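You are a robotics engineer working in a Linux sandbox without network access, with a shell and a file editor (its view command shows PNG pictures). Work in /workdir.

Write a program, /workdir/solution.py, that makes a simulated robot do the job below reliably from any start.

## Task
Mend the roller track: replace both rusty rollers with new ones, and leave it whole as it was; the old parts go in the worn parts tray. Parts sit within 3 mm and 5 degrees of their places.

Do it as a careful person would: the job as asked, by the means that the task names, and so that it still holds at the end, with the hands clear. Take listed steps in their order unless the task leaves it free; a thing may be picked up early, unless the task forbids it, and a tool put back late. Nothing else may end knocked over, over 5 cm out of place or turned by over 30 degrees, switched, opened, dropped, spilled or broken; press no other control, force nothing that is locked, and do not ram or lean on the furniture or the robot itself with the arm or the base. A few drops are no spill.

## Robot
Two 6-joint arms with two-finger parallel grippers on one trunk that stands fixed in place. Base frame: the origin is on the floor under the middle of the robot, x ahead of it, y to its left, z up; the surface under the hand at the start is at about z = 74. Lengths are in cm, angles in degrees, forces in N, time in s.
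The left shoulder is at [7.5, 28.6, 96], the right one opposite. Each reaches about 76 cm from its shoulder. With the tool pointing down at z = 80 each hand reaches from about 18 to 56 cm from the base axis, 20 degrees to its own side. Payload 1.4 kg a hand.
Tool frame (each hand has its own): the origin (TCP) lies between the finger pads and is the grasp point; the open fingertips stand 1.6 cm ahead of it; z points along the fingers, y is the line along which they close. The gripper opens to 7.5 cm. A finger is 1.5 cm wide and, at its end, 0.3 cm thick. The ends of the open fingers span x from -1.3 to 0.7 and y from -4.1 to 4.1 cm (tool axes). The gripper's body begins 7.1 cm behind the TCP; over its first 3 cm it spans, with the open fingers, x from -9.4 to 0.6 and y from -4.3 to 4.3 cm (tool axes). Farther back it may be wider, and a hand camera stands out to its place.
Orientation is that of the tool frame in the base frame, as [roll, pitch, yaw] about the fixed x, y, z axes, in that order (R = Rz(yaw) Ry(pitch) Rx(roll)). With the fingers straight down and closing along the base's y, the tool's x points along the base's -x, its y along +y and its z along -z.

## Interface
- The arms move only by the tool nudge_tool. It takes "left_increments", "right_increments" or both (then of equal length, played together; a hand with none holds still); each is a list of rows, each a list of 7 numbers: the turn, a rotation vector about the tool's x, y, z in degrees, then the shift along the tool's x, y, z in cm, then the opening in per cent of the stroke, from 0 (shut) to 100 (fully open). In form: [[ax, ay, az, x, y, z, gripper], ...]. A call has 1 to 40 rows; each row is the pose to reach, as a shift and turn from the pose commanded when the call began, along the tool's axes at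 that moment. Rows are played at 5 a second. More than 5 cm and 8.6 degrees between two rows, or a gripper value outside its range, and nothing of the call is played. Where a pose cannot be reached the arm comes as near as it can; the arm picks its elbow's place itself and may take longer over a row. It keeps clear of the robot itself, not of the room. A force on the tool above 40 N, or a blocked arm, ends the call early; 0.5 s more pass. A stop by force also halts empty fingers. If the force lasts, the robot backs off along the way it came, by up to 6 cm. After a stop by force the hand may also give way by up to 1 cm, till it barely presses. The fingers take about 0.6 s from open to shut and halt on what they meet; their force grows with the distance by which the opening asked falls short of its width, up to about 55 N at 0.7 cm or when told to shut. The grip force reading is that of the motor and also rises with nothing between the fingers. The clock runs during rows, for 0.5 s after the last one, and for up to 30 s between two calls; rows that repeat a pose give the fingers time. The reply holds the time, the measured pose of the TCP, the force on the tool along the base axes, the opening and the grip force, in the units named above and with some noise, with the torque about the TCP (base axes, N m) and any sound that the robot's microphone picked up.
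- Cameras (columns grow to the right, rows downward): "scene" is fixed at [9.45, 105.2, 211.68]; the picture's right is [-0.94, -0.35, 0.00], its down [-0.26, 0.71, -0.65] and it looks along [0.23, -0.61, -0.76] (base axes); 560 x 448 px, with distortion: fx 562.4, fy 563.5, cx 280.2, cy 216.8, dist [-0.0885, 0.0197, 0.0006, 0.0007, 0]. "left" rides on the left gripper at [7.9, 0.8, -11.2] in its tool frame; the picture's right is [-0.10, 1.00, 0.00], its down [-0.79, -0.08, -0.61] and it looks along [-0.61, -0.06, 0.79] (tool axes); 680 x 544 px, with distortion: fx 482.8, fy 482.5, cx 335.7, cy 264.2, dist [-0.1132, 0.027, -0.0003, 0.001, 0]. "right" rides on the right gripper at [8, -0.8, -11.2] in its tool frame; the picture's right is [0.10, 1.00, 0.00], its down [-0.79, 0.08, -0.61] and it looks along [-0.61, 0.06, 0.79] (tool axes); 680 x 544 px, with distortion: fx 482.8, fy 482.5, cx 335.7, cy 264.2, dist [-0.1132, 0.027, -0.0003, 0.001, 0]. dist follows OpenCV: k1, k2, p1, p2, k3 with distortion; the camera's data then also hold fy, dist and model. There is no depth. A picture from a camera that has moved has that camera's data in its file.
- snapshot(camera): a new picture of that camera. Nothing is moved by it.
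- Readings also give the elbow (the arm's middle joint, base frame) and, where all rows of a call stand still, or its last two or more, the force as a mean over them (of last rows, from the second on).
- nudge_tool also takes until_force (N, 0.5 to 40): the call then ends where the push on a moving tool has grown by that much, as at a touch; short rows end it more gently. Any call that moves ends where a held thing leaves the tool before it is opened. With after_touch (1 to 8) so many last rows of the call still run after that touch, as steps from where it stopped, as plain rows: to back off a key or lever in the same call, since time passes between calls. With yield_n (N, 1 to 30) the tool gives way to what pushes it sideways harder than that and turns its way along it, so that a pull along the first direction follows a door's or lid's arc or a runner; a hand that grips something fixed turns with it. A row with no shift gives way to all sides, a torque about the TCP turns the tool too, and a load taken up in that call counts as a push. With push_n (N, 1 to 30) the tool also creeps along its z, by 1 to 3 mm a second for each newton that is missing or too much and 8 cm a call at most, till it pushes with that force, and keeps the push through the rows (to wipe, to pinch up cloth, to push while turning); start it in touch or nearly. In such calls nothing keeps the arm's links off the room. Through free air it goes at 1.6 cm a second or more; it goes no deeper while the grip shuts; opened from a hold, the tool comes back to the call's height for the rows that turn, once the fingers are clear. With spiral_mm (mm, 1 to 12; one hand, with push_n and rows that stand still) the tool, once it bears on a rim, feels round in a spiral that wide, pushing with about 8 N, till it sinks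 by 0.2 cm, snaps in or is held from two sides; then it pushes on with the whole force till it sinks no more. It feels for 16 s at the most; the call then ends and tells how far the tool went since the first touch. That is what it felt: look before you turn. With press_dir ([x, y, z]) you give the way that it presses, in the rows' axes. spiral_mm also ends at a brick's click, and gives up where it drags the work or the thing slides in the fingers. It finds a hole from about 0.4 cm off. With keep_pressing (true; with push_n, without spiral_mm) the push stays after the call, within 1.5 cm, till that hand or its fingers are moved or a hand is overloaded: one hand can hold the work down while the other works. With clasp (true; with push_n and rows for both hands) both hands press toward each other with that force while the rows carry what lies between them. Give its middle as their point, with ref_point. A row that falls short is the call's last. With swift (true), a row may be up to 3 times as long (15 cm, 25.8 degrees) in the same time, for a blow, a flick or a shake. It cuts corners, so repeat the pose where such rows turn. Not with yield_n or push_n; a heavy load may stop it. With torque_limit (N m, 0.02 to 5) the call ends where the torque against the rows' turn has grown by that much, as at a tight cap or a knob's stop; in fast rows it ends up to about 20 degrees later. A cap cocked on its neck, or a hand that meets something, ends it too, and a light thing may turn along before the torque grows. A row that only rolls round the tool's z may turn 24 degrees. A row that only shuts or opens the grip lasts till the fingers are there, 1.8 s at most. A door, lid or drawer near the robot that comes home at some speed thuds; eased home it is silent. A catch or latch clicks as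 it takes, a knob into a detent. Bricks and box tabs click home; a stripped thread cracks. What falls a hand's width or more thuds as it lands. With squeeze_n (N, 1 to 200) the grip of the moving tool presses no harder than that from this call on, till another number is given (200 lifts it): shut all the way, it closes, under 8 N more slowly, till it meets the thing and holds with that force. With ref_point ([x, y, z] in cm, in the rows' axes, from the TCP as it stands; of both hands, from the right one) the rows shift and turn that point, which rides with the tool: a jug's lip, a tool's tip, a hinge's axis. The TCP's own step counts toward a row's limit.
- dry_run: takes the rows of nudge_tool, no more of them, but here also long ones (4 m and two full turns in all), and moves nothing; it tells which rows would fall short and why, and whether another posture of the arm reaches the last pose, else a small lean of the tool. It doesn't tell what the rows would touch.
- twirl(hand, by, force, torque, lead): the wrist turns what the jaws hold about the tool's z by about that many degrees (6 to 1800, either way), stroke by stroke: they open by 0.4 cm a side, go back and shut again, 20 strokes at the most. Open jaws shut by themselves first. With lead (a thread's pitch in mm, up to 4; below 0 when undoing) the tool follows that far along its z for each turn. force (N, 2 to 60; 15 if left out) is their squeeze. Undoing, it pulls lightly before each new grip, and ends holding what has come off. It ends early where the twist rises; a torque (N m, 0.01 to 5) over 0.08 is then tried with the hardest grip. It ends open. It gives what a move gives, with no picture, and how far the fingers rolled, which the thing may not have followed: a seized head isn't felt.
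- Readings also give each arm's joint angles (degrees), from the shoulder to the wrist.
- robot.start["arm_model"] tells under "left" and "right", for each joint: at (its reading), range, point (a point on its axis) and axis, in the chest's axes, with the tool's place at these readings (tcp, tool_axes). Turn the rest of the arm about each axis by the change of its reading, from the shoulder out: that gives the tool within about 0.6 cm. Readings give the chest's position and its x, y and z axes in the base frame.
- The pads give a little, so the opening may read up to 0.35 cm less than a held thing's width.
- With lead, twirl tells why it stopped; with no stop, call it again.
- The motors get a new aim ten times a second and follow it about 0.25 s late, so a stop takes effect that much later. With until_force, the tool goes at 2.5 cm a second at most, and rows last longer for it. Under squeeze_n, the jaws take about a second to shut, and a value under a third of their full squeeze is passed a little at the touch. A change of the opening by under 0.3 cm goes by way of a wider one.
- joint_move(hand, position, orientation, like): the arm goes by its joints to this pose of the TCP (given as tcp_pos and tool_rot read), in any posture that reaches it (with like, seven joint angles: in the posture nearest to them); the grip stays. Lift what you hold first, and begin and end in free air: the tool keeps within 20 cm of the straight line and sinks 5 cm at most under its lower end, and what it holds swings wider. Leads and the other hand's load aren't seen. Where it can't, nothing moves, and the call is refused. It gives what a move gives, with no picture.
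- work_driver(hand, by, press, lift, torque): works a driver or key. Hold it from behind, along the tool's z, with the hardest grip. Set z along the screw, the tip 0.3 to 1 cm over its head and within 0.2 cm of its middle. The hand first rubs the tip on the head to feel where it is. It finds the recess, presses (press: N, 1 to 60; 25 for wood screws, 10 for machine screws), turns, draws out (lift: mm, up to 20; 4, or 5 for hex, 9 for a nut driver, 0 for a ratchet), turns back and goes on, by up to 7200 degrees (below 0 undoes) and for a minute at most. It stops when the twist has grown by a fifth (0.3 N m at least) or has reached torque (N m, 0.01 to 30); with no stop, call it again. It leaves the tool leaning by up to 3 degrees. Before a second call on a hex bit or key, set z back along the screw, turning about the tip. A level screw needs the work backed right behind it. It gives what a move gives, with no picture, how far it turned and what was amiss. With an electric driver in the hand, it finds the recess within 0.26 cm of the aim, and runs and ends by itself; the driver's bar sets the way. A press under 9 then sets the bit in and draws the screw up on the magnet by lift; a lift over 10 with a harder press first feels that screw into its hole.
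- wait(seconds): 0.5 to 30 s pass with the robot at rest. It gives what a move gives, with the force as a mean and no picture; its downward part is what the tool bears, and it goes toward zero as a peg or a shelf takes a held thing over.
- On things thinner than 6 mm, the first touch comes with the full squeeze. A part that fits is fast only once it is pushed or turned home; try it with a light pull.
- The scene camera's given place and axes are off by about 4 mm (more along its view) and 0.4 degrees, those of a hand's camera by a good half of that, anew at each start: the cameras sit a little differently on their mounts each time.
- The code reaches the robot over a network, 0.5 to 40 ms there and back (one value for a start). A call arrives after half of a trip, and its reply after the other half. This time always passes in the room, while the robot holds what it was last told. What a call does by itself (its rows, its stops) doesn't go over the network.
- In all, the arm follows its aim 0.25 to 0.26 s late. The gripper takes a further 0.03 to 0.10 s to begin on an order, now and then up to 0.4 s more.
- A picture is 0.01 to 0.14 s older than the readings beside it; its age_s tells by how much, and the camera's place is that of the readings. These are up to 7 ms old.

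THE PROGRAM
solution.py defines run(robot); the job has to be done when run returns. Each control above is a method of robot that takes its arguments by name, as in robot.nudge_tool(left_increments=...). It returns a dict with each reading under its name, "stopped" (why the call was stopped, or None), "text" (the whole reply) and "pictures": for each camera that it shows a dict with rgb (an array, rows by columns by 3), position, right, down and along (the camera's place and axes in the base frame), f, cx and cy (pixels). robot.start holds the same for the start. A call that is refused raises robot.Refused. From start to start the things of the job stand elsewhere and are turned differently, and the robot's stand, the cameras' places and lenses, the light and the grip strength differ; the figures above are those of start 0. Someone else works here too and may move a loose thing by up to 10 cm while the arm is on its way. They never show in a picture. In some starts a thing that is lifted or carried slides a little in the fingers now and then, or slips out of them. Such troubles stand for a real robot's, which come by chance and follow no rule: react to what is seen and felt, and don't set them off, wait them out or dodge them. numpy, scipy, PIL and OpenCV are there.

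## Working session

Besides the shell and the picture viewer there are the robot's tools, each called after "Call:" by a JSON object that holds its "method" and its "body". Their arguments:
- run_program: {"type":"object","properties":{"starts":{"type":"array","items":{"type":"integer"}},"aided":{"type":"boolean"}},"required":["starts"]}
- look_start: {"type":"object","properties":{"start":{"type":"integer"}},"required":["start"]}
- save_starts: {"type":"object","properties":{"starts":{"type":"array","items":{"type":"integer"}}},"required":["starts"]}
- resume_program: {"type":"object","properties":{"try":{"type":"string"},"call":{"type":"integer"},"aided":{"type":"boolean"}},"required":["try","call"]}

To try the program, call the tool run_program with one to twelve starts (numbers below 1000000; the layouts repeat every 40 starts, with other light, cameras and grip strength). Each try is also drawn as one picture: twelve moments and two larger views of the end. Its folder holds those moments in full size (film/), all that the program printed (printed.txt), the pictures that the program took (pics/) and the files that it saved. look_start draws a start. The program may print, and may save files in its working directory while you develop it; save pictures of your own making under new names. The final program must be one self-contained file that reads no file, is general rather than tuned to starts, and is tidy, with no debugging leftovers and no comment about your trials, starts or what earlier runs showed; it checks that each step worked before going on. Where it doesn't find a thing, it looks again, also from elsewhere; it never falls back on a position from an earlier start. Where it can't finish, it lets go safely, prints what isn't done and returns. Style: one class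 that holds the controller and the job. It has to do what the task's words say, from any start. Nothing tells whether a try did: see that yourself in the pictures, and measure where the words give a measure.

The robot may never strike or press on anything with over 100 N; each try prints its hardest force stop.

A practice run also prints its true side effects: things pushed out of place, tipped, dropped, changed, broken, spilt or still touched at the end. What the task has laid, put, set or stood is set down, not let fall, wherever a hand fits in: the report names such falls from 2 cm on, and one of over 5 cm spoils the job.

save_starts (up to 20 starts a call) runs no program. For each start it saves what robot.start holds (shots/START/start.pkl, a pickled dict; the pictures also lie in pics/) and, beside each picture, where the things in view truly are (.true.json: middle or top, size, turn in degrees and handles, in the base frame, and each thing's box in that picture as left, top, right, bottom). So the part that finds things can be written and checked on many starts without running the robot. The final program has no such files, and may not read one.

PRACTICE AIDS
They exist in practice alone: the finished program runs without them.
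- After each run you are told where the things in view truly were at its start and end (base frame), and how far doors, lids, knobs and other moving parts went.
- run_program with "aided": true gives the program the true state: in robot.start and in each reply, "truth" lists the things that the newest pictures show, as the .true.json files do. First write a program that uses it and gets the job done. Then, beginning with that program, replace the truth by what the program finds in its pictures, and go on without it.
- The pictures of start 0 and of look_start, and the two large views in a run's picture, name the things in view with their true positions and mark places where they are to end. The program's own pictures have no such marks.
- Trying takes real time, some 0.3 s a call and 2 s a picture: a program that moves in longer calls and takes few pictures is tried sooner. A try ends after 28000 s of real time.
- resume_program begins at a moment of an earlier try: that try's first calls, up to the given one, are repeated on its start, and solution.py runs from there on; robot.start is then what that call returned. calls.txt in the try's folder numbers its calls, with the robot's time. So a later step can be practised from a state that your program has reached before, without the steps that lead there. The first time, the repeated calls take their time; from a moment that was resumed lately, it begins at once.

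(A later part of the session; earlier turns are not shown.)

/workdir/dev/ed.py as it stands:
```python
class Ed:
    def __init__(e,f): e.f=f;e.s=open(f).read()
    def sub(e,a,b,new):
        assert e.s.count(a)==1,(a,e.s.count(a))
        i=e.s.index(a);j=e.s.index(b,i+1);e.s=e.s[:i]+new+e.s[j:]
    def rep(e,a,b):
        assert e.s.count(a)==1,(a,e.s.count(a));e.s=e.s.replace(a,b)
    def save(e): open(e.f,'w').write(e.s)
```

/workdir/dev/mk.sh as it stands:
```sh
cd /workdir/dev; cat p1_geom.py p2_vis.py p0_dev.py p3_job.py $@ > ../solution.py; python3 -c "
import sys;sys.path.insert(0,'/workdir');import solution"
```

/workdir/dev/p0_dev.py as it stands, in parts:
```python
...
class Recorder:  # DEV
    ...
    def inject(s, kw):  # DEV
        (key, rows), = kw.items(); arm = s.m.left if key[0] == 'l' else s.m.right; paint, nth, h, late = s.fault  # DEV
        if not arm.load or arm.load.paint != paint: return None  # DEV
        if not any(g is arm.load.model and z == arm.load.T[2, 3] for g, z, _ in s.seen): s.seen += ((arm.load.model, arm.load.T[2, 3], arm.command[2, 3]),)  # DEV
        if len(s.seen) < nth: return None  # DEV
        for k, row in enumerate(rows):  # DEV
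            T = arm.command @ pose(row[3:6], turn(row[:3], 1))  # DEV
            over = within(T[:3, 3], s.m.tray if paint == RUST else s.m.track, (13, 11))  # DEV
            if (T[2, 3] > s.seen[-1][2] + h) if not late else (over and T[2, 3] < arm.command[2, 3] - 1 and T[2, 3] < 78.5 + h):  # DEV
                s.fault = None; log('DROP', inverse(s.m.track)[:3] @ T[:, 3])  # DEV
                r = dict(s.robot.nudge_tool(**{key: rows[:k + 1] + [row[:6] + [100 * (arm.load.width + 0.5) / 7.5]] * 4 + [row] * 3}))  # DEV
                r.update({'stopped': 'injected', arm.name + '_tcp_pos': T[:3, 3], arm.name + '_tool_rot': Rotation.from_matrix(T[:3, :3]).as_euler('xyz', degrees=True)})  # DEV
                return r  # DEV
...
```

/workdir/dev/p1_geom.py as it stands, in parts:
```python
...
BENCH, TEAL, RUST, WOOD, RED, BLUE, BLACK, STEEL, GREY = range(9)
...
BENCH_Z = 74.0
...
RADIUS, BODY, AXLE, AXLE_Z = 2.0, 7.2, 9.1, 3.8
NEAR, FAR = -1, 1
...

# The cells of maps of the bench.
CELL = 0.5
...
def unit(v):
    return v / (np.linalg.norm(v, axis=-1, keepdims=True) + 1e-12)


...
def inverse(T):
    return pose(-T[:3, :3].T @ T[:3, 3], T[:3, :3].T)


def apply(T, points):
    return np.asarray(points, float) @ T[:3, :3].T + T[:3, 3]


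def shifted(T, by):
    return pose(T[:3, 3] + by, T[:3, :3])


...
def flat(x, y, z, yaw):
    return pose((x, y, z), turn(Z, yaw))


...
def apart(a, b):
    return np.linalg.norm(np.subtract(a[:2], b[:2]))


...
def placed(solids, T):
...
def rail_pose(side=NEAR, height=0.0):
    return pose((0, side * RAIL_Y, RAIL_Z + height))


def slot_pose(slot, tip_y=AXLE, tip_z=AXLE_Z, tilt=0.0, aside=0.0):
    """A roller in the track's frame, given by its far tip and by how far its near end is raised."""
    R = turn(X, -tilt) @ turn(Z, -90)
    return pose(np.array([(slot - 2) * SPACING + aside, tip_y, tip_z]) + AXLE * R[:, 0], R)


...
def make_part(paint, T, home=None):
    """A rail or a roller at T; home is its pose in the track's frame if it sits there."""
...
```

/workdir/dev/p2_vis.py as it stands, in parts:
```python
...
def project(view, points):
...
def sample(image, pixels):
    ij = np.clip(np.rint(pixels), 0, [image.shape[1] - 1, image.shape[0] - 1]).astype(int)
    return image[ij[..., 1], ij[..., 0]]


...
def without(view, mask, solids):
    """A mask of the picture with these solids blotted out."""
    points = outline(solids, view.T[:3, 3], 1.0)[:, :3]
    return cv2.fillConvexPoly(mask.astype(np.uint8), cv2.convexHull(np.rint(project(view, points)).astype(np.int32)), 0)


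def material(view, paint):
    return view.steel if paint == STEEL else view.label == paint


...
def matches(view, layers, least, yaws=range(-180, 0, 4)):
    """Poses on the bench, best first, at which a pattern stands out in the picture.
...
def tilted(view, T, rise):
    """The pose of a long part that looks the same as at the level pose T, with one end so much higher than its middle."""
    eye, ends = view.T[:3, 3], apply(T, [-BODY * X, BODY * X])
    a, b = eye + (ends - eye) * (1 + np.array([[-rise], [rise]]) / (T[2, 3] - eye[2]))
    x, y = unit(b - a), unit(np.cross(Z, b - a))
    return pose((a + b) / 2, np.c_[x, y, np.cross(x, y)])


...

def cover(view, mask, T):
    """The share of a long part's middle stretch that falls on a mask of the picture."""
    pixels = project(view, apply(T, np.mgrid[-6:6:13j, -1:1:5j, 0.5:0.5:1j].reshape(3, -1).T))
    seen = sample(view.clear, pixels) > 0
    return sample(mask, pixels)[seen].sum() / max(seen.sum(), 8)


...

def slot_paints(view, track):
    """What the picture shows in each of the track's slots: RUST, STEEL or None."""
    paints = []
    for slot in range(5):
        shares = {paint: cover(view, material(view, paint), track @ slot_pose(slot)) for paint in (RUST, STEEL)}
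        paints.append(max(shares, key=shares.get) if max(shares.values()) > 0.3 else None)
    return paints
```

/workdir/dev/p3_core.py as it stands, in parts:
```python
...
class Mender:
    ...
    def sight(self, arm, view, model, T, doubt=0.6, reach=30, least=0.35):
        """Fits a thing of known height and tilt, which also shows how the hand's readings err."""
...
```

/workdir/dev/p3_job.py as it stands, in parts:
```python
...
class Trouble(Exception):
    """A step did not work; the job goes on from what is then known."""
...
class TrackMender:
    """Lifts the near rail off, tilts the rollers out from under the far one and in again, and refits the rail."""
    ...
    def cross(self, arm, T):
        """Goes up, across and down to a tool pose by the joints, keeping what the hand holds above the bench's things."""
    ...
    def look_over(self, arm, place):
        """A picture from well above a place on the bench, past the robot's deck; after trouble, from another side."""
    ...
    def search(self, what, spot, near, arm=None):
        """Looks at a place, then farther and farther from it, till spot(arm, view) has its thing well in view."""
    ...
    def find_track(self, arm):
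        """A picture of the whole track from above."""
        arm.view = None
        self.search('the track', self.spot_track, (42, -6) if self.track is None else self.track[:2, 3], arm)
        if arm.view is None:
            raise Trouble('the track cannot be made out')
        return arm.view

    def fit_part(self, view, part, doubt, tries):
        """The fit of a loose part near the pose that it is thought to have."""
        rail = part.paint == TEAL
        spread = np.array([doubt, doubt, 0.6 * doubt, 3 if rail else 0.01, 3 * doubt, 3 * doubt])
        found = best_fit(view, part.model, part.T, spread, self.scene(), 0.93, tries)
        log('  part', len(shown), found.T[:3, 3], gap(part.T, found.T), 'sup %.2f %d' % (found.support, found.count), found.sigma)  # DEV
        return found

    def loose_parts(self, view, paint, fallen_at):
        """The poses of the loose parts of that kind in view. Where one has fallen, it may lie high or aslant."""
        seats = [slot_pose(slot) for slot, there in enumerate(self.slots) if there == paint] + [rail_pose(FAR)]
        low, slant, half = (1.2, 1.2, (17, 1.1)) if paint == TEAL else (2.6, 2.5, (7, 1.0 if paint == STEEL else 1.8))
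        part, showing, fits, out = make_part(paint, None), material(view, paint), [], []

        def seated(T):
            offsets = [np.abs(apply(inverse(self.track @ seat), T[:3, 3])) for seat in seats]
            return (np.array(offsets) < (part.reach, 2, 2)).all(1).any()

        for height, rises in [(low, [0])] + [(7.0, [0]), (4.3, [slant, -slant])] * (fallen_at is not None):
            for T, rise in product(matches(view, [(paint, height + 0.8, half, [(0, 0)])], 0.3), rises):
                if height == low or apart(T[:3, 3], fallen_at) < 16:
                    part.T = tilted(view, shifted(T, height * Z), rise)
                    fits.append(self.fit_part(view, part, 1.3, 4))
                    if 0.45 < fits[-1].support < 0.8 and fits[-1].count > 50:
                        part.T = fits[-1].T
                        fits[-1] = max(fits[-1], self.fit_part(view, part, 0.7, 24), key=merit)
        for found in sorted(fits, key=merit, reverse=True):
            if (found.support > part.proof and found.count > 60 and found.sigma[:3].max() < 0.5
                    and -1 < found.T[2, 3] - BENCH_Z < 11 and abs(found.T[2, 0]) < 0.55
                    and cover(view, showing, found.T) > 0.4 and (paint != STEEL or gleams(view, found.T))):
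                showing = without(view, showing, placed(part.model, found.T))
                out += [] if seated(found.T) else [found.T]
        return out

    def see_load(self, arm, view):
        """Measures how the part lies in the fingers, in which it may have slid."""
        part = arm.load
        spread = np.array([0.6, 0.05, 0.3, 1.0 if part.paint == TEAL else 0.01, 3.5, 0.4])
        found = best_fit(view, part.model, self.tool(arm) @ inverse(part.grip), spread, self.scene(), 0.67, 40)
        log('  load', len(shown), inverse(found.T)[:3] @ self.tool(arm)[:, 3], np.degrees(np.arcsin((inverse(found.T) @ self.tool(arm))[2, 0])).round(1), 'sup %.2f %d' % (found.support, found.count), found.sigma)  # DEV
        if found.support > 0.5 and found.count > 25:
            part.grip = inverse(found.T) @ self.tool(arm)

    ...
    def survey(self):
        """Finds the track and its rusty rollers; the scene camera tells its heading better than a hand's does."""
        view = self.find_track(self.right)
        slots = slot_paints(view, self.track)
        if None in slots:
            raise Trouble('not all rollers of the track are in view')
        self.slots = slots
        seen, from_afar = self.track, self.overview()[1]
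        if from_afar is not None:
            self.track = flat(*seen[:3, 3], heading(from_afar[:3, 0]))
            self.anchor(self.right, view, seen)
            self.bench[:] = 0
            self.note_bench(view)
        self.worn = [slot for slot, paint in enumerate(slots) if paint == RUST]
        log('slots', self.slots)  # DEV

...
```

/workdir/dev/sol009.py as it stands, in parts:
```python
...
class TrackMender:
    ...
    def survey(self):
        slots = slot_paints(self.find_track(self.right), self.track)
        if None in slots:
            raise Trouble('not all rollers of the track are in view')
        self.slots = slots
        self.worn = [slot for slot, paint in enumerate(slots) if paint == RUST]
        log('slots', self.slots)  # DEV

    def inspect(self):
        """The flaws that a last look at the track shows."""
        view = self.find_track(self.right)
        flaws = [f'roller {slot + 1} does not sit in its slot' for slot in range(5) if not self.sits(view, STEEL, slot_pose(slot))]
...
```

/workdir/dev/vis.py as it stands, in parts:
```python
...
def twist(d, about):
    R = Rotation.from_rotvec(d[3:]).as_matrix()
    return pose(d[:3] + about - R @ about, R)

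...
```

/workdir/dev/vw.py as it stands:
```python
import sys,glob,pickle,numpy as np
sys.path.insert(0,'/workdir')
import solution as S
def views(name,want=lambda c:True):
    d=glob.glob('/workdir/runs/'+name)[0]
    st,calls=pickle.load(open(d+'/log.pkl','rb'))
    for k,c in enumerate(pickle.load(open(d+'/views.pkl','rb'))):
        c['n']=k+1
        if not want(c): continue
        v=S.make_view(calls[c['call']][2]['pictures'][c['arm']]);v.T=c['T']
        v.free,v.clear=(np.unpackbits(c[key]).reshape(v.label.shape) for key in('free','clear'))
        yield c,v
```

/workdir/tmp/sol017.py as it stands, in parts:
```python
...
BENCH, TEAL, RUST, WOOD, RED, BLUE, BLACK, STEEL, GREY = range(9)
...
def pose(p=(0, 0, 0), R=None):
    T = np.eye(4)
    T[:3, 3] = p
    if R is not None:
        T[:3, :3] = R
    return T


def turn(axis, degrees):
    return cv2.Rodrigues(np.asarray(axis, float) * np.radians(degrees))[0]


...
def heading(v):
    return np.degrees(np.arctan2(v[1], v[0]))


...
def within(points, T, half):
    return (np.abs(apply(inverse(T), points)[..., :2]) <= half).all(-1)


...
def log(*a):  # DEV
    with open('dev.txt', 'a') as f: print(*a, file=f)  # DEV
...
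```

View /workdir/tmp/m.png

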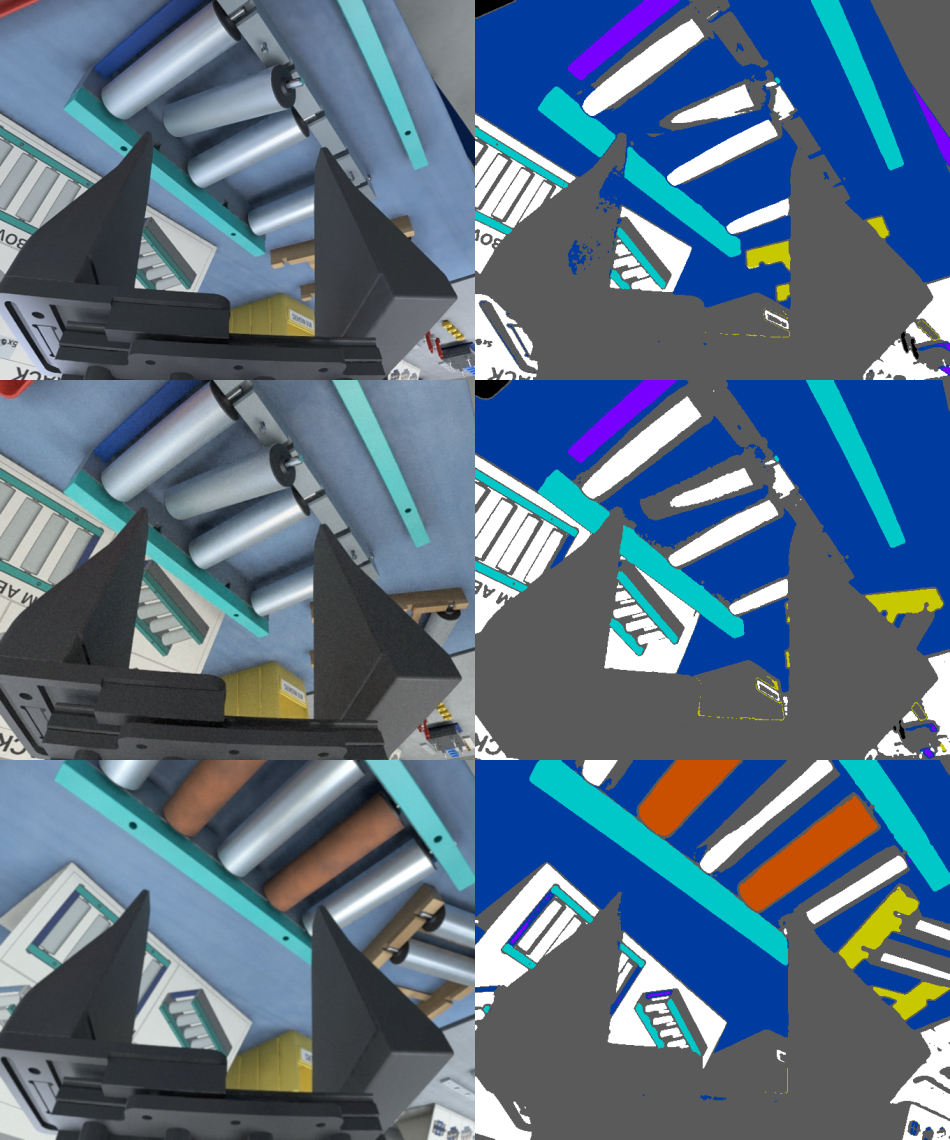

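```bash
cd /workdir/dev; cat > e20.py <<'E'
from ed import Ed
e=Ed('p2_vis.py')
e.sub('''def cover(view''','''def slot_paints(view''','''def swatch(view, image, T):
    """The image's values along (rows) and across a long part's middle stretch, masked where it is out of sight."""
    axes = np.array([T[:3, 0], unit(np.cross(T[:3, 0], view.T[:3, 3] - T[:3, 3]))])
    pixels = project(view, T[:3, 3] + np.dstack(np.mgrid[-5.5:5.5:12j, -1.7:1.7:15j]) @ axes)
    return np.ma.array(sample(image, pixels), float, mask=sample(view.clear, pixels) == 0)


def cover(view, mask, T):
    """The share of a long part's length along which a mask of the picture shows on it, if only as a stripe."""
    values = swatch(view, mask, T)
    return np.minimum(values.filled(0).sum(1) / 4.5, 1).sum() / max((values.count(1) > 7).sum(), 3)


def gleams(view, T):
    """Whether a roller's place in the picture is brighter along its middle than along both flanks, as round steel is."""
    light = np.ma.median(swatch(view, view.rgb.mean(2) + 8, T), 0)
    return light.filled(0).max() > 1.16 * light.filled(np.inf)[[0, -1]].max()


''')
e.rep("if max(shares.values()) > 0.3 else None","if max(shares.values()) > 0.4 else None")
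e.save()
e=Ed('p1_geom.py')
e.rep('''# The cells of maps''','''# How a roller that has fallen into an empty slot may lie: its far tip's y and z, its tilt and its twist.
FALLEN = [(6.65, 1.3, 21, twist) for twist in (0, -9, 9)] + [(8.6, 7.4, -11, 0), (8.6, 7.4, -2, 0), (8.5, 9.5, -28, 0),
                                                              (AXLE, AXLE_Z, 0, 0)]

# The cells of maps''')
e.save()
e=Ed('p3_job.py')
e.sub('''    def loose_parts(self''','''    def see_load(self''','''    def guesses(self, view, paint, fallen_at):
        """Rough poses at which a loose part of that kind may lie. Near where one has fallen, also high and aslant ones."""
        low, slant, half = (1.2, 1.2, (17, 1.1)) if paint == TEAL else (2.6, 2.5, (7, 1.0 if paint == STEEL else 1.8))

        def lying(height, *rises):
            found = matches(view, [(paint, height + 0.8, half, [(0, 0)])], 0.3)
            return [tilted(view, shifted(T, height * Z), rise) for T, rise in product(found, rises)]

        if fallen_at is None:
            return lying(low, 0)
        odd = [self.track @ slot_pose(slot, *lie) @ flat(0, 0, 0, twist) for slot in range(5) for *lie, twist in FALLEN
               if paint != TEAL and self.slots[slot] is None]
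        odd += lying(7.0, 0) + lying(4.3, slant, -slant)
        return lying(low, 0) + [T for T in odd if apart(T[:3, 3], fallen_at) < 16]

    def loose_parts(self, view, paint, fallen_at):
        """The poses of the loose parts of that kind in view."""
        seats = [slot_pose(slot) for slot, there in enumerate(self.slots) if there == paint] + [rail_pose(FAR)]
        part, showing, fits, out = make_part(paint, None), material(view, paint), [], []

        def seated(T):
            offsets = [np.abs(apply(inverse(self.track @ seat), T[:3, 3])) for seat in seats]
            return (np.array(offsets) < (part.reach, 2, 2)).all(1).any()

        for part.T in self.guesses(view, paint, fallen_at):
            fits.append(self.fit_part(view, part, 1.3, 4))
            if 0.45 < fits[-1].support < 0.8 and fits[-1].count > 50:
                part.T = fits[-1].T
                fits[-1] = max(fits[-1], self.fit_part(view, part, 0.7, 24), key=merit)
        for found in sorted(fits, key=merit, reverse=True):
            if (found.support > part.proof and found.count > 60 and found.sigma[:3].max() < 0.5
                    and -1 < found.T[2, 3] - BENCH_Z < 11 and abs(found.T[2, 0]) < 0.55
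                    and cover(view, showing, found.T) > 0.4 and (paint != STEEL or gleams(view, found.T))):
                showing = without(view, showing, placed(part.model, found.T))
                out += [] if seated(found.T) else [found.T]
        return out

''')
e.save()
E
python3 e20.py && sh mk.sh && cat > t58.py <<'E'
import sys,time,glob,pickle,numpy as np,re
from vw import views,S
from types import SimpleNamespace as N
S.log=lambda *a:None
of=S.TrackMender.fit_part;F=[]
def fp(self,view,part,doubt,tries):
    f=of(self,view,part,doubt,tries);F.append((f,tries));return f
S.TrackMender.fit_part=fp
for d in sys.argv[1:]:
    st=pickle.load(open('/workdir/runs/'+d+'/log.pkl','rb'))[0];m=S.TrackMender(N(start=st))
    txt=open('/workdir/runs/'+d+'/dev.txt').read()
    paint=int(re.search(r'FAULT \w+ \((\d)',txt)[1]);txt=txt[txt.index('DROP'):]
    S_=[(int(n),(w,r,pl)) for w,n,pl,r in re.findall(r'search (a stray roller|the rail) (\d+) [\[(]([^\])]*)[\])] (.*)',txt)][:3]
    fa=np.array(S_[0][1][2].replace(',',' ').split(),float);n0=S_[0][0];S_={n:s for n,s in S_ if n<n0+3}
    for c,v in views(d,lambda c:c['n'] in S_):
        w,r,pl=S_[c['n']]
        m.track,m.slots=c['track'],c['slots'];m.loose_rail=len(c['rails'])==1
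        t0=time.time();o='';F.clear()
        for T in m.loose_parts(v,paint,fa):
            f,n=[x for x in F if x[0].T is T][0]
            o+=' | %s %.0f s%.2f n%d %s c%.2f'%(T[:3,3].round(1),np.degrees(np.arcsin(T[2,0])),f.support,f.count,'RE'*(n>4),S.cover(v,S.material(v,paint),T))
        print(d,c['n'],paint,r,o,'%.0fs'%(time.time()-t0),flush=True)
E
(python3 t58.py 017_start43 017_start48 017_start41 017_start42 013_start31 013_start32 013_start34> ../tmp/a.txt & python3 t58.py 017_start53 017_start45 017_start50 017_start51 013_start37 013_start38 013_start36 > ../tmp/b.txt; wait); cat ../tmp/a.txt ../tmp/b.txt | cut -c1-200
```

```text
017_start43 27 7 None  | [ 47.8 -22.1  78.1] 21 s0.89 n153 RE c0.81 13s
017_start43 28 7 None  10s
017_start43 29 7 [ 48.04 -22.04  78.14]  | [ 48.  -22.1  78.2] 21 s0.89 n125  c0.85 13s
017_start48 15 2 [37.99 -9.28 78.41]  | [38.  -9.3 78.4] 21 s0.67 n114 RE c1.00 9s
017_start41 29 7 [32.81 40.24 76.46]  | [32.8 40.2 76.5] -1 s0.84 n147  c1.00 3s
017_start42 20 7 [34.44 26.53 76.43]  | [34.4 26.5 76.4] -1 s0.84 n141  c1.00 | [28.3 23.9 76.4] -0 s0.84 n106  c1.00 12s
013_start31 29 7 None  | [ 47.  -15.1  78.3] 21 s0.96 n150  c1.00 20s
013_start31 30 7 None  | [ 46.8 -14.9  78.4] 21 s0.98 n154  c1.00 14s
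013_start31 31 7 [ 47.82 -15.19  79.26]  | [ 47.  -15.3  78.2] -21 s0.93 n101  c0.87 9s
013_start32 26 2 [ 22.05 -23.58  76.22]  1s
013_start32 27 2 [ 22.   -23.57  76.21]  1s
013_start34 37 1 [30.25 -2.43 74.79]  | [27.5 -9.5 74.8] -1 s0.99 n167  c1.00 12s
017_start53 24 7 None  16s
017_start53 25 7 None  | [ 49.2 -16.3  78.2] 20 s0.93 n157 RE c0.83 12s
017_start53 26 7 None  8s
017_start45 18 7 [38.14 29.08 76.87]  | [38.1 29.1 76.9] 3 s0.88 n143 RE c1.00 | [31.7 27.7 76.9] 2 s0.84 n116  c1.00 7s
017_start50 23 7 [41.25 36.08 76.92]  | [41.3 36.1 76.9] 1 s0.84 n144 RE c1.00 | [35.  34.4 76.7] -1 s0.87 n126  c1.00 8s
017_start51 28 7 [29.04 19.09 76.82]  | [29.  19.1 76.8] 6 s0.76 n124 RE c1.00 6s
013_start37 19 7 None  | [38.  -8.6 78.3] 21 s0.96 n152  c1.00 24s
013_start37 20 7 None  | [38.1 -8.9 78.2] 21 s0.93 n149 RE c1.00 18s
013_start37 21 7 None  | [38.  -8.6 78.2] 21 s0.93 n148  c0.94 11s
013_start38 18 2 [29.57 -3.16 78.34]  | [29.6 -3.1 78.2] -19 s0.77 n130 RE c1.00 12s
013_start36 26 2 [ 33.85 -10.07  75.6 ]  1s
```

```bash
cd /workdir/dev; cat > t59.py <<'E'
import sys,pickle,numpy as np
from vw import views,S
from types import SimpleNamespace as N
S.log=lambda *a:None
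of=S.TrackMender.fit_part;F=[]
def fp(self,view,part,doubt,tries):
    f=of(self,view,part,doubt,tries);F.append((f,tries));return f
S.TrackMender.fit_part=fp
for d,ns,fa in (('017_start53',(24,26),(49.3,-16.2)),('017_start43',(28,),(48,-21.6))):
    st=pickle.load(open('/workdir/runs/'+d+'/log.pkl','rb'))[0];m=S.TrackMender(N(start=st))
    for c,v in views(d,lambda c:c['n'] in ns):
        m.track,m.slots=c['track'],c['slots'];m.loose_rail=True;F.clear()
        m.loose_parts(v,7,np.array(fa))
        for f,n in F:
            if S.apart(f.T[:3,3],fa)<2.5:
                L=np.ma.median(S.swatch(v,v.rgb.mean(2)+8,f.T),0)
                print(d,c['n'],f.T[:3,3],'%.0f yaw %.0f s%.2f n%d'%(np.degrees(np.arcsin(f.T[2,0])),S.heading(f.T[:3,0]),f.support,f.count),n,'c%.2f'%S.cover(v,v.steel,f.T),S.gleams(v,f.T),L.filled(0).astype(int)[::2])
E
python3 t59.py | cut -c1-170
```

```text
017_start53 24 [ 49.28 -16.56  78.23] 20 yaw 180 s0.89 n152 4 c0.87 False [ 81 108 124 143 160 167 161 147]
017_start53 24 [ 49.87 -14.98  77.43] 19 yaw 168 s0.61 n87 4 c0.84 True [120 138 161 162 159 147  85  75]
017_start53 24 [ 49.35 -16.5   78.1 ] 20 yaw 180 s0.91 n155 24 c0.87 False [ 81 108 124 144 160 167 162 147]
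017_start53 24 [ 49.55 -15.31  77.02] 21 yaw -175 s0.61 n103 4 c0.97 True [109 126 143 158 167 167 153 106]
017_start53 24 [ 49.31 -16.53  78.16] 20 yaw 180 s0.89 n153 24 c0.87 False [ 81 108 124 143 160 167 161 147]
017_start53 24 [ 50.06 -15.41  78.57] -4 yaw 177 s0.40 n63 4 c0.75 True [133 138 156 164 155 102  43  40]
017_start53 24 [ 49.49 -16.78  80.67] 11 yaw -178 s0.46 n77 4 c0.72 True [123 141 155 162 156 107  44  39]
017_start53 24 [ 49.26 -16.99  81.11] 12 yaw -177 s0.49 n80 24 c0.72 True [123 141 155 162 154 100  43  40]
017_start53 24 [ 50.05 -16.58  77.81] -24 yaw -178 s0.34 n37 4 c0.50 False [ 82 101 108 120 127 135 137 132]
017_start53 24 [ 49.51 -15.1   76.69] 11 yaw 177 s0.46 n64 4 c0.82 True [109 127 144 160 169 165 152 103]
017_start53 24 [ 49.73 -16.13  77.39] 19 yaw 179 s0.88 n138 24 c0.87 False [ 83 108 124 143 160 166 164 146]
017_start53 26 [ 49.32 -16.44  78.37] 20 yaw -180 s0.92 n159 4 c0.96 False [102 127 144 156 164 167 161 148]
017_start53 26 [ 49.3  -16.45  78.4 ] 20 yaw -180 s0.92 n158 4 c0.96 False [102 127 144 156 164 167 161 147]
017_start53 26 [ 49.3  -16.45  78.41] 20 yaw -180 s0.92 n159 4 c0.96 False [102 127 144 156 164 167 161 147]
017_start53 26 [ 48.4  -15.96  79.61] -14 yaw -179 s0.46 n71 4 c0.66 True [136 149 153 158 148 117  85  80]
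017_start53 26 [ 48.38 -15.96  79.66] -14 yaw -179 s0.50 n77 24 c0.66 True [136 149 153 155 146 111  87  80]
017_start53 26 [ 49.57 -15.96  80.3 ] 10 yaw -175 s0.42 n76 4 c0.77 True [138 149 163 163 157 130  89  80]
017_start53 26 [ 49.36 -15.63  78.23] -25 yaw -180 s0.45 n47 4 c0.66 False [135 147 154 155 143 114  87  82]
017_start53 26 [ 49.05 -16.25  77.8 ] 14 yaw 178 s0.63 n109 4 c0.88 False [105 128 144 156 165 166 161 146]
017_start53 26 [ 49.38 -16.42  78.27] 20 yaw -180 s0.93 n160 24 c0.96 False [102 127 145 156 164 167 161 147]
017_start43 28 [ 47.46 -21.84  78.56] 22 yaw 172 s0.95 n80 4 c0.52 False [  0  95 119 135 147 144 131 124]
017_start43 28 [ 47.53 -21.76  78.27] 21 yaw 171 s0.98 n85 4 c0.48 False [  0  95 119 135 147 144 131 124]
017_start43 28 [ 47.91 -22.63  78.16] 25 yaw -179 s0.79 n54 4 c0.72 False [  0  94 107 125 138 146 145 136]
017_start43 28 [ 47.89 -22.05  78.73] 28 yaw 175 s0.82 n71 24 c0.41 False [  0  95 117 134 147 144 132 121]
017_start43 28 [ 48.26 -21.42  79.2 ] -9 yaw 174 s0.30 n27 4 c0.25 True [119 134 139 133 121 103  72  64]
017_start43 28 [ 48.81 -20.34  79.33] 2 yaw 167 s0.34 n41 4 c0.17 False [145 143 130 115  62  56  48  49]
017_start43 28 [ 48.74 -21.51  78.59] -26 yaw 172 s0.30 n26 4 c0.28 True [118 131 140 131 121 108  81  65]
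017_start43 28 [ 47.65 -21.31  76.97] 12 yaw 168 s0.80 n66 4 c0.52 False [  0  95 121 135 148 143 131 124]
017_start43 28 [ 47.93 -21.32  76.79] 15 yaw 169 s0.98 n83 24 c0.44 False [  0  99 119 134 147 143 130 124]
```

```bash
cd /workdir/dev; cat > e21.py <<'E'
from ed import Ed
e=Ed('p3_job.py')
e.rep('''        for part.T in self.guesses(view, paint, fallen_at):
''','''        def solid(found):
            """Away from the track, a printed sheet may pass for steel."""
            return paint != STEEL or gleams(view, found.T) or (
                found.support > 0.8 and within(found.T[:3, 3], self.track, (15, 6)))

        for part.T in self.guesses(view, paint, fallen_at):
''')
e.rep("and (paint != STEEL or gleams(view, found.T))):","and solid(found)):")
e.save()
E
python3 e21.py && sh mk.sh && cat > t60.py <<'E'
# slot_paints and cover statistics over all views with a known track
import sys,glob,pickle,numpy as np
from vw import views,S
lo=[];hi=[];bad=0;n=0
for d in sys.argv[1:]:
    for c,v in views(d,lambda c:'find_track' in c['by'] or c['n']==1 or c['n']==2):
        if c['track'] is None: 
            pass
        pv=pickle.load(open('/workdir/runs/'+d+'/views.pkl','rb'))
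        tr=next(x['track'] for x in pv if x['slots'])
        if c['n']>2: continue
        sh=[(round(S.cover(v,v.label==S.RUST,tr@S.slot_pose(k)),2),round(S.cover(v,v.steel,tr@S.slot_pose(k)),2)) for k in range(5)]
        if c['n']==1: print(d,c['n'],' '.join('%.2f/%.2f'%s for s in sh))
E
python3 t60.py $(cd ../runs; ls -d 017* 016*)
```

```text
016_start12 1 0.00/1.00 1.00/0.00 0.00/1.00 1.21/0.00 0.00/1.00
016_start17 1 0.00/0.92 1.00/0.00 0.00/1.00 1.00/0.00 0.00/1.07
016_start18 1 0.00/1.00 1.00/0.00 0.00/0.95 1.20/0.00 0.00/0.00
016_start30 1 0.00/1.02 1.00/0.00 0.00/1.00 1.00/0.00 0.00/1.10
016_start31 1 0.00/1.00 1.10/0.00 0.00/1.03 1.00/0.00 0.00/1.00
016_start32 1 0.00/1.00 1.00/0.00 0.00/1.02 1.13/0.00 0.00/0.93
016_start38 1 0.00/1.00 1.00/0.00 0.00/1.00 1.00/0.00 0.00/0.98
016_start39 1 0.00/1.00 1.00/0.00 0.00/1.00 1.10/0.00 0.00/0.00
016_start4 1 0.00/1.00 1.00/0.00 0.00/1.00 1.29/0.00 0.00/0.00
016_start7 1 0.00/1.00 1.00/0.00 0.00/0.58 0.92/0.00 0.00/0.92
017_start40 1 0.00/1.00 1.00/0.00 0.00/1.00 1.00/0.00 0.00/1.00
017_start41 1 0.00/0.98 1.16/0.00 0.00/1.00 1.00/0.00 0.00/1.03
017_start42 1 0.00/1.00 1.00/0.00 0.00/1.00 1.20/0.00 0.00/0.15
017_start43 1 0.00/1.00 1.17/0.00 0.00/1.00 1.00/0.00 0.00/0.89
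017_start45 1 0.00/1.00 1.00/0.00 0.00/1.00 1.00/0.00 0.00/1.00
017_start48 1 0.00/1.00 1.00/0.00 0.00/1.00 1.00/0.00 0.00/1.11
017_start49 1 0.00/1.00 1.00/0.00 0.00/1.00 1.00/0.00 0.00/1.00
017_start50 1 0.00/0.84 1.16/0.00 0.00/1.00 1.00/0.00 0.00/0.99
017_start51 1 0.00/1.00 1.00/0.00 0.00/1.00 1.00/0.00 0.00/1.00
017_start53 1 0.00/1.00 1.00/0.00 0.00/1.27 1.00/0.00 0.00/1.00
```

```bash
cd /workdir/dev; cat > e22.py <<'E'
from ed import Ed
e=Ed('p3_job.py')
e.sub('''        view = self.find_track(self.right)
        slots = slot_paints(view, self.track)''','''        seen, from_afar''','''        slots = slot_paints(self.find_track(self.right), self.track)
        for slot in range(5):
            if slots[slot] is None:
                view = self.look_over(self.right, (self.track @ slot_pose(slot))[:3, 3])
                slots[slot] = slot_paints(view, self.track)[slot]
        if None in slots:
            raise Trouble('not all rollers of the track can be made out')
        self.slots, self.worn = slots, [slot for slot, paint in enumerate(slots) if paint == RUST]
        view = self.find_track(self.right)
''')
e.rep('''        self.worn = [slot for slot, paint in enumerate(slots) if paint == RUST]
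''','')
e.save()
E
python3 e22.py && sh mk.sh; cd ../runs; grep -H "left the tool\|lost its part" 0*/printed.txt | cut -c1-110; grep -H "^STOPPED.*left the tool" 0*/dev.txt | cut -c1-110; ls | wc -l
```

```text
007_start0/printed.txt:stopped in row 9 (right hand): the held thing left the tool; the commanded pose is now 
007_start0/printed.txt:<run_path>.Trouble: the right arm stopped: stopped in row 9 (right hand): the held thin
009_start8/printed.txt:Trouble: the right arm stopped: stopped in row 7 (right hand): the held thing left the 
010_start14/printed.txt:Trouble: the right arm stopped: stopped in row 6 (right hand): the held thing left the
012_start14/printed.txt:Trouble: the right arm stopped: stopped in row 7 (right hand): the held thing left the
012_start23/printed.txt:Trouble: the left arm stopped: stopped in row 7 (left hand): the held thing left the t
012_start28/printed.txt:Trouble: the left arm stopped: stopped in row 7 (left hand): the held thing left the t
013_start32/printed.txt:Trouble: the right arm stopped: stopped in row 6 (right hand): the held thing left the
015_start32/printed.txt:Trouble: the right hand has lost its part
016_start39/printed.txt:Trouble: the right arm stopped: stopped in row 10 (right hand): the held thing left th
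012_start14/dev.txt:STOPPED 42.4 [41.91 -6.12 85.41] [ 3.33 -8.42 11.41] 1 stopped in row 7 (right hand): the 
012_start23/dev.txt:STOPPED 138.0 [42.86 37.48 86.81] [-35.95   9.92  12.81] 7 stopped in row 7 (left hand): t
012_start28/dev.txt:STOPPED 233.2 [45.08 20.75 87.16] [-29.67   3.63  13.16] 7 stopped in row 7 (left hand): t
013_start32/dev.txt:STOPPED 224.0 [ 23.58 -29.53  79.83] [ 14.14 -18.94   5.83] 7 stopped in row 6 (right hand
016_start39/dev.txt:STOPPED 249.4 [ 35.04 -19.07  86.49] [ 3.17 -9.02 12.49] 1 stopped in row 10 (right hand):
90
```

```bash
cd /workdir/dev; cat > e23.py <<'E'
from ed import Ed
e=Ed('p0_dev.py')
e.rep('''        for k, row in enumerate(rows):  # DEV
''','''        if late == 'M':  # DEV
            if np.linalg.norm((arm.command[:3, :3] @ rows[-1][3:6])[:2]) < 6 or len(rows) < 7: return None  # DEV
            k = int(2 + (h - 3.5) / 3.5 * (len(rows) - 6)); T = arm.command @ pose(rows[k + 1][3:6], turn(rows[k + 1][:3], 1)); wide = [100 * (arm.load.width + 1.0) / 7.5]  # DEV
            s.fault = None; log('DROP', inverse(s.m.track)[:3] @ T[:, 3])  # DEV
            r = dict(s.robot.nudge_tool(**{key: rows[:k] + [rows[k][:6] + wide] + [rows[k + 1][:6] + wide] * 3 + [rows[k + 1]] * 3}))  # DEV
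            r.update({'stopped': 'injected'}); s.T = T  # DEV
            r.update({arm.name + '_tcp_pos': T[:3, 3], arm.name + '_tool_rot': Rotation.from_matrix(T[:3, :3]).as_euler('xyz', degrees=True)})  # DEV
            return r  # DEV
        for k, row in enumerate(rows):  # DEV
''')
e.save()
E
python3 e23.py && sh mk.sh; echo "R1M R2M S1M S2M T1M T2M R1M R2M S1M S2M S1M S2L" > fault.txt
```

```text
(no output)
```

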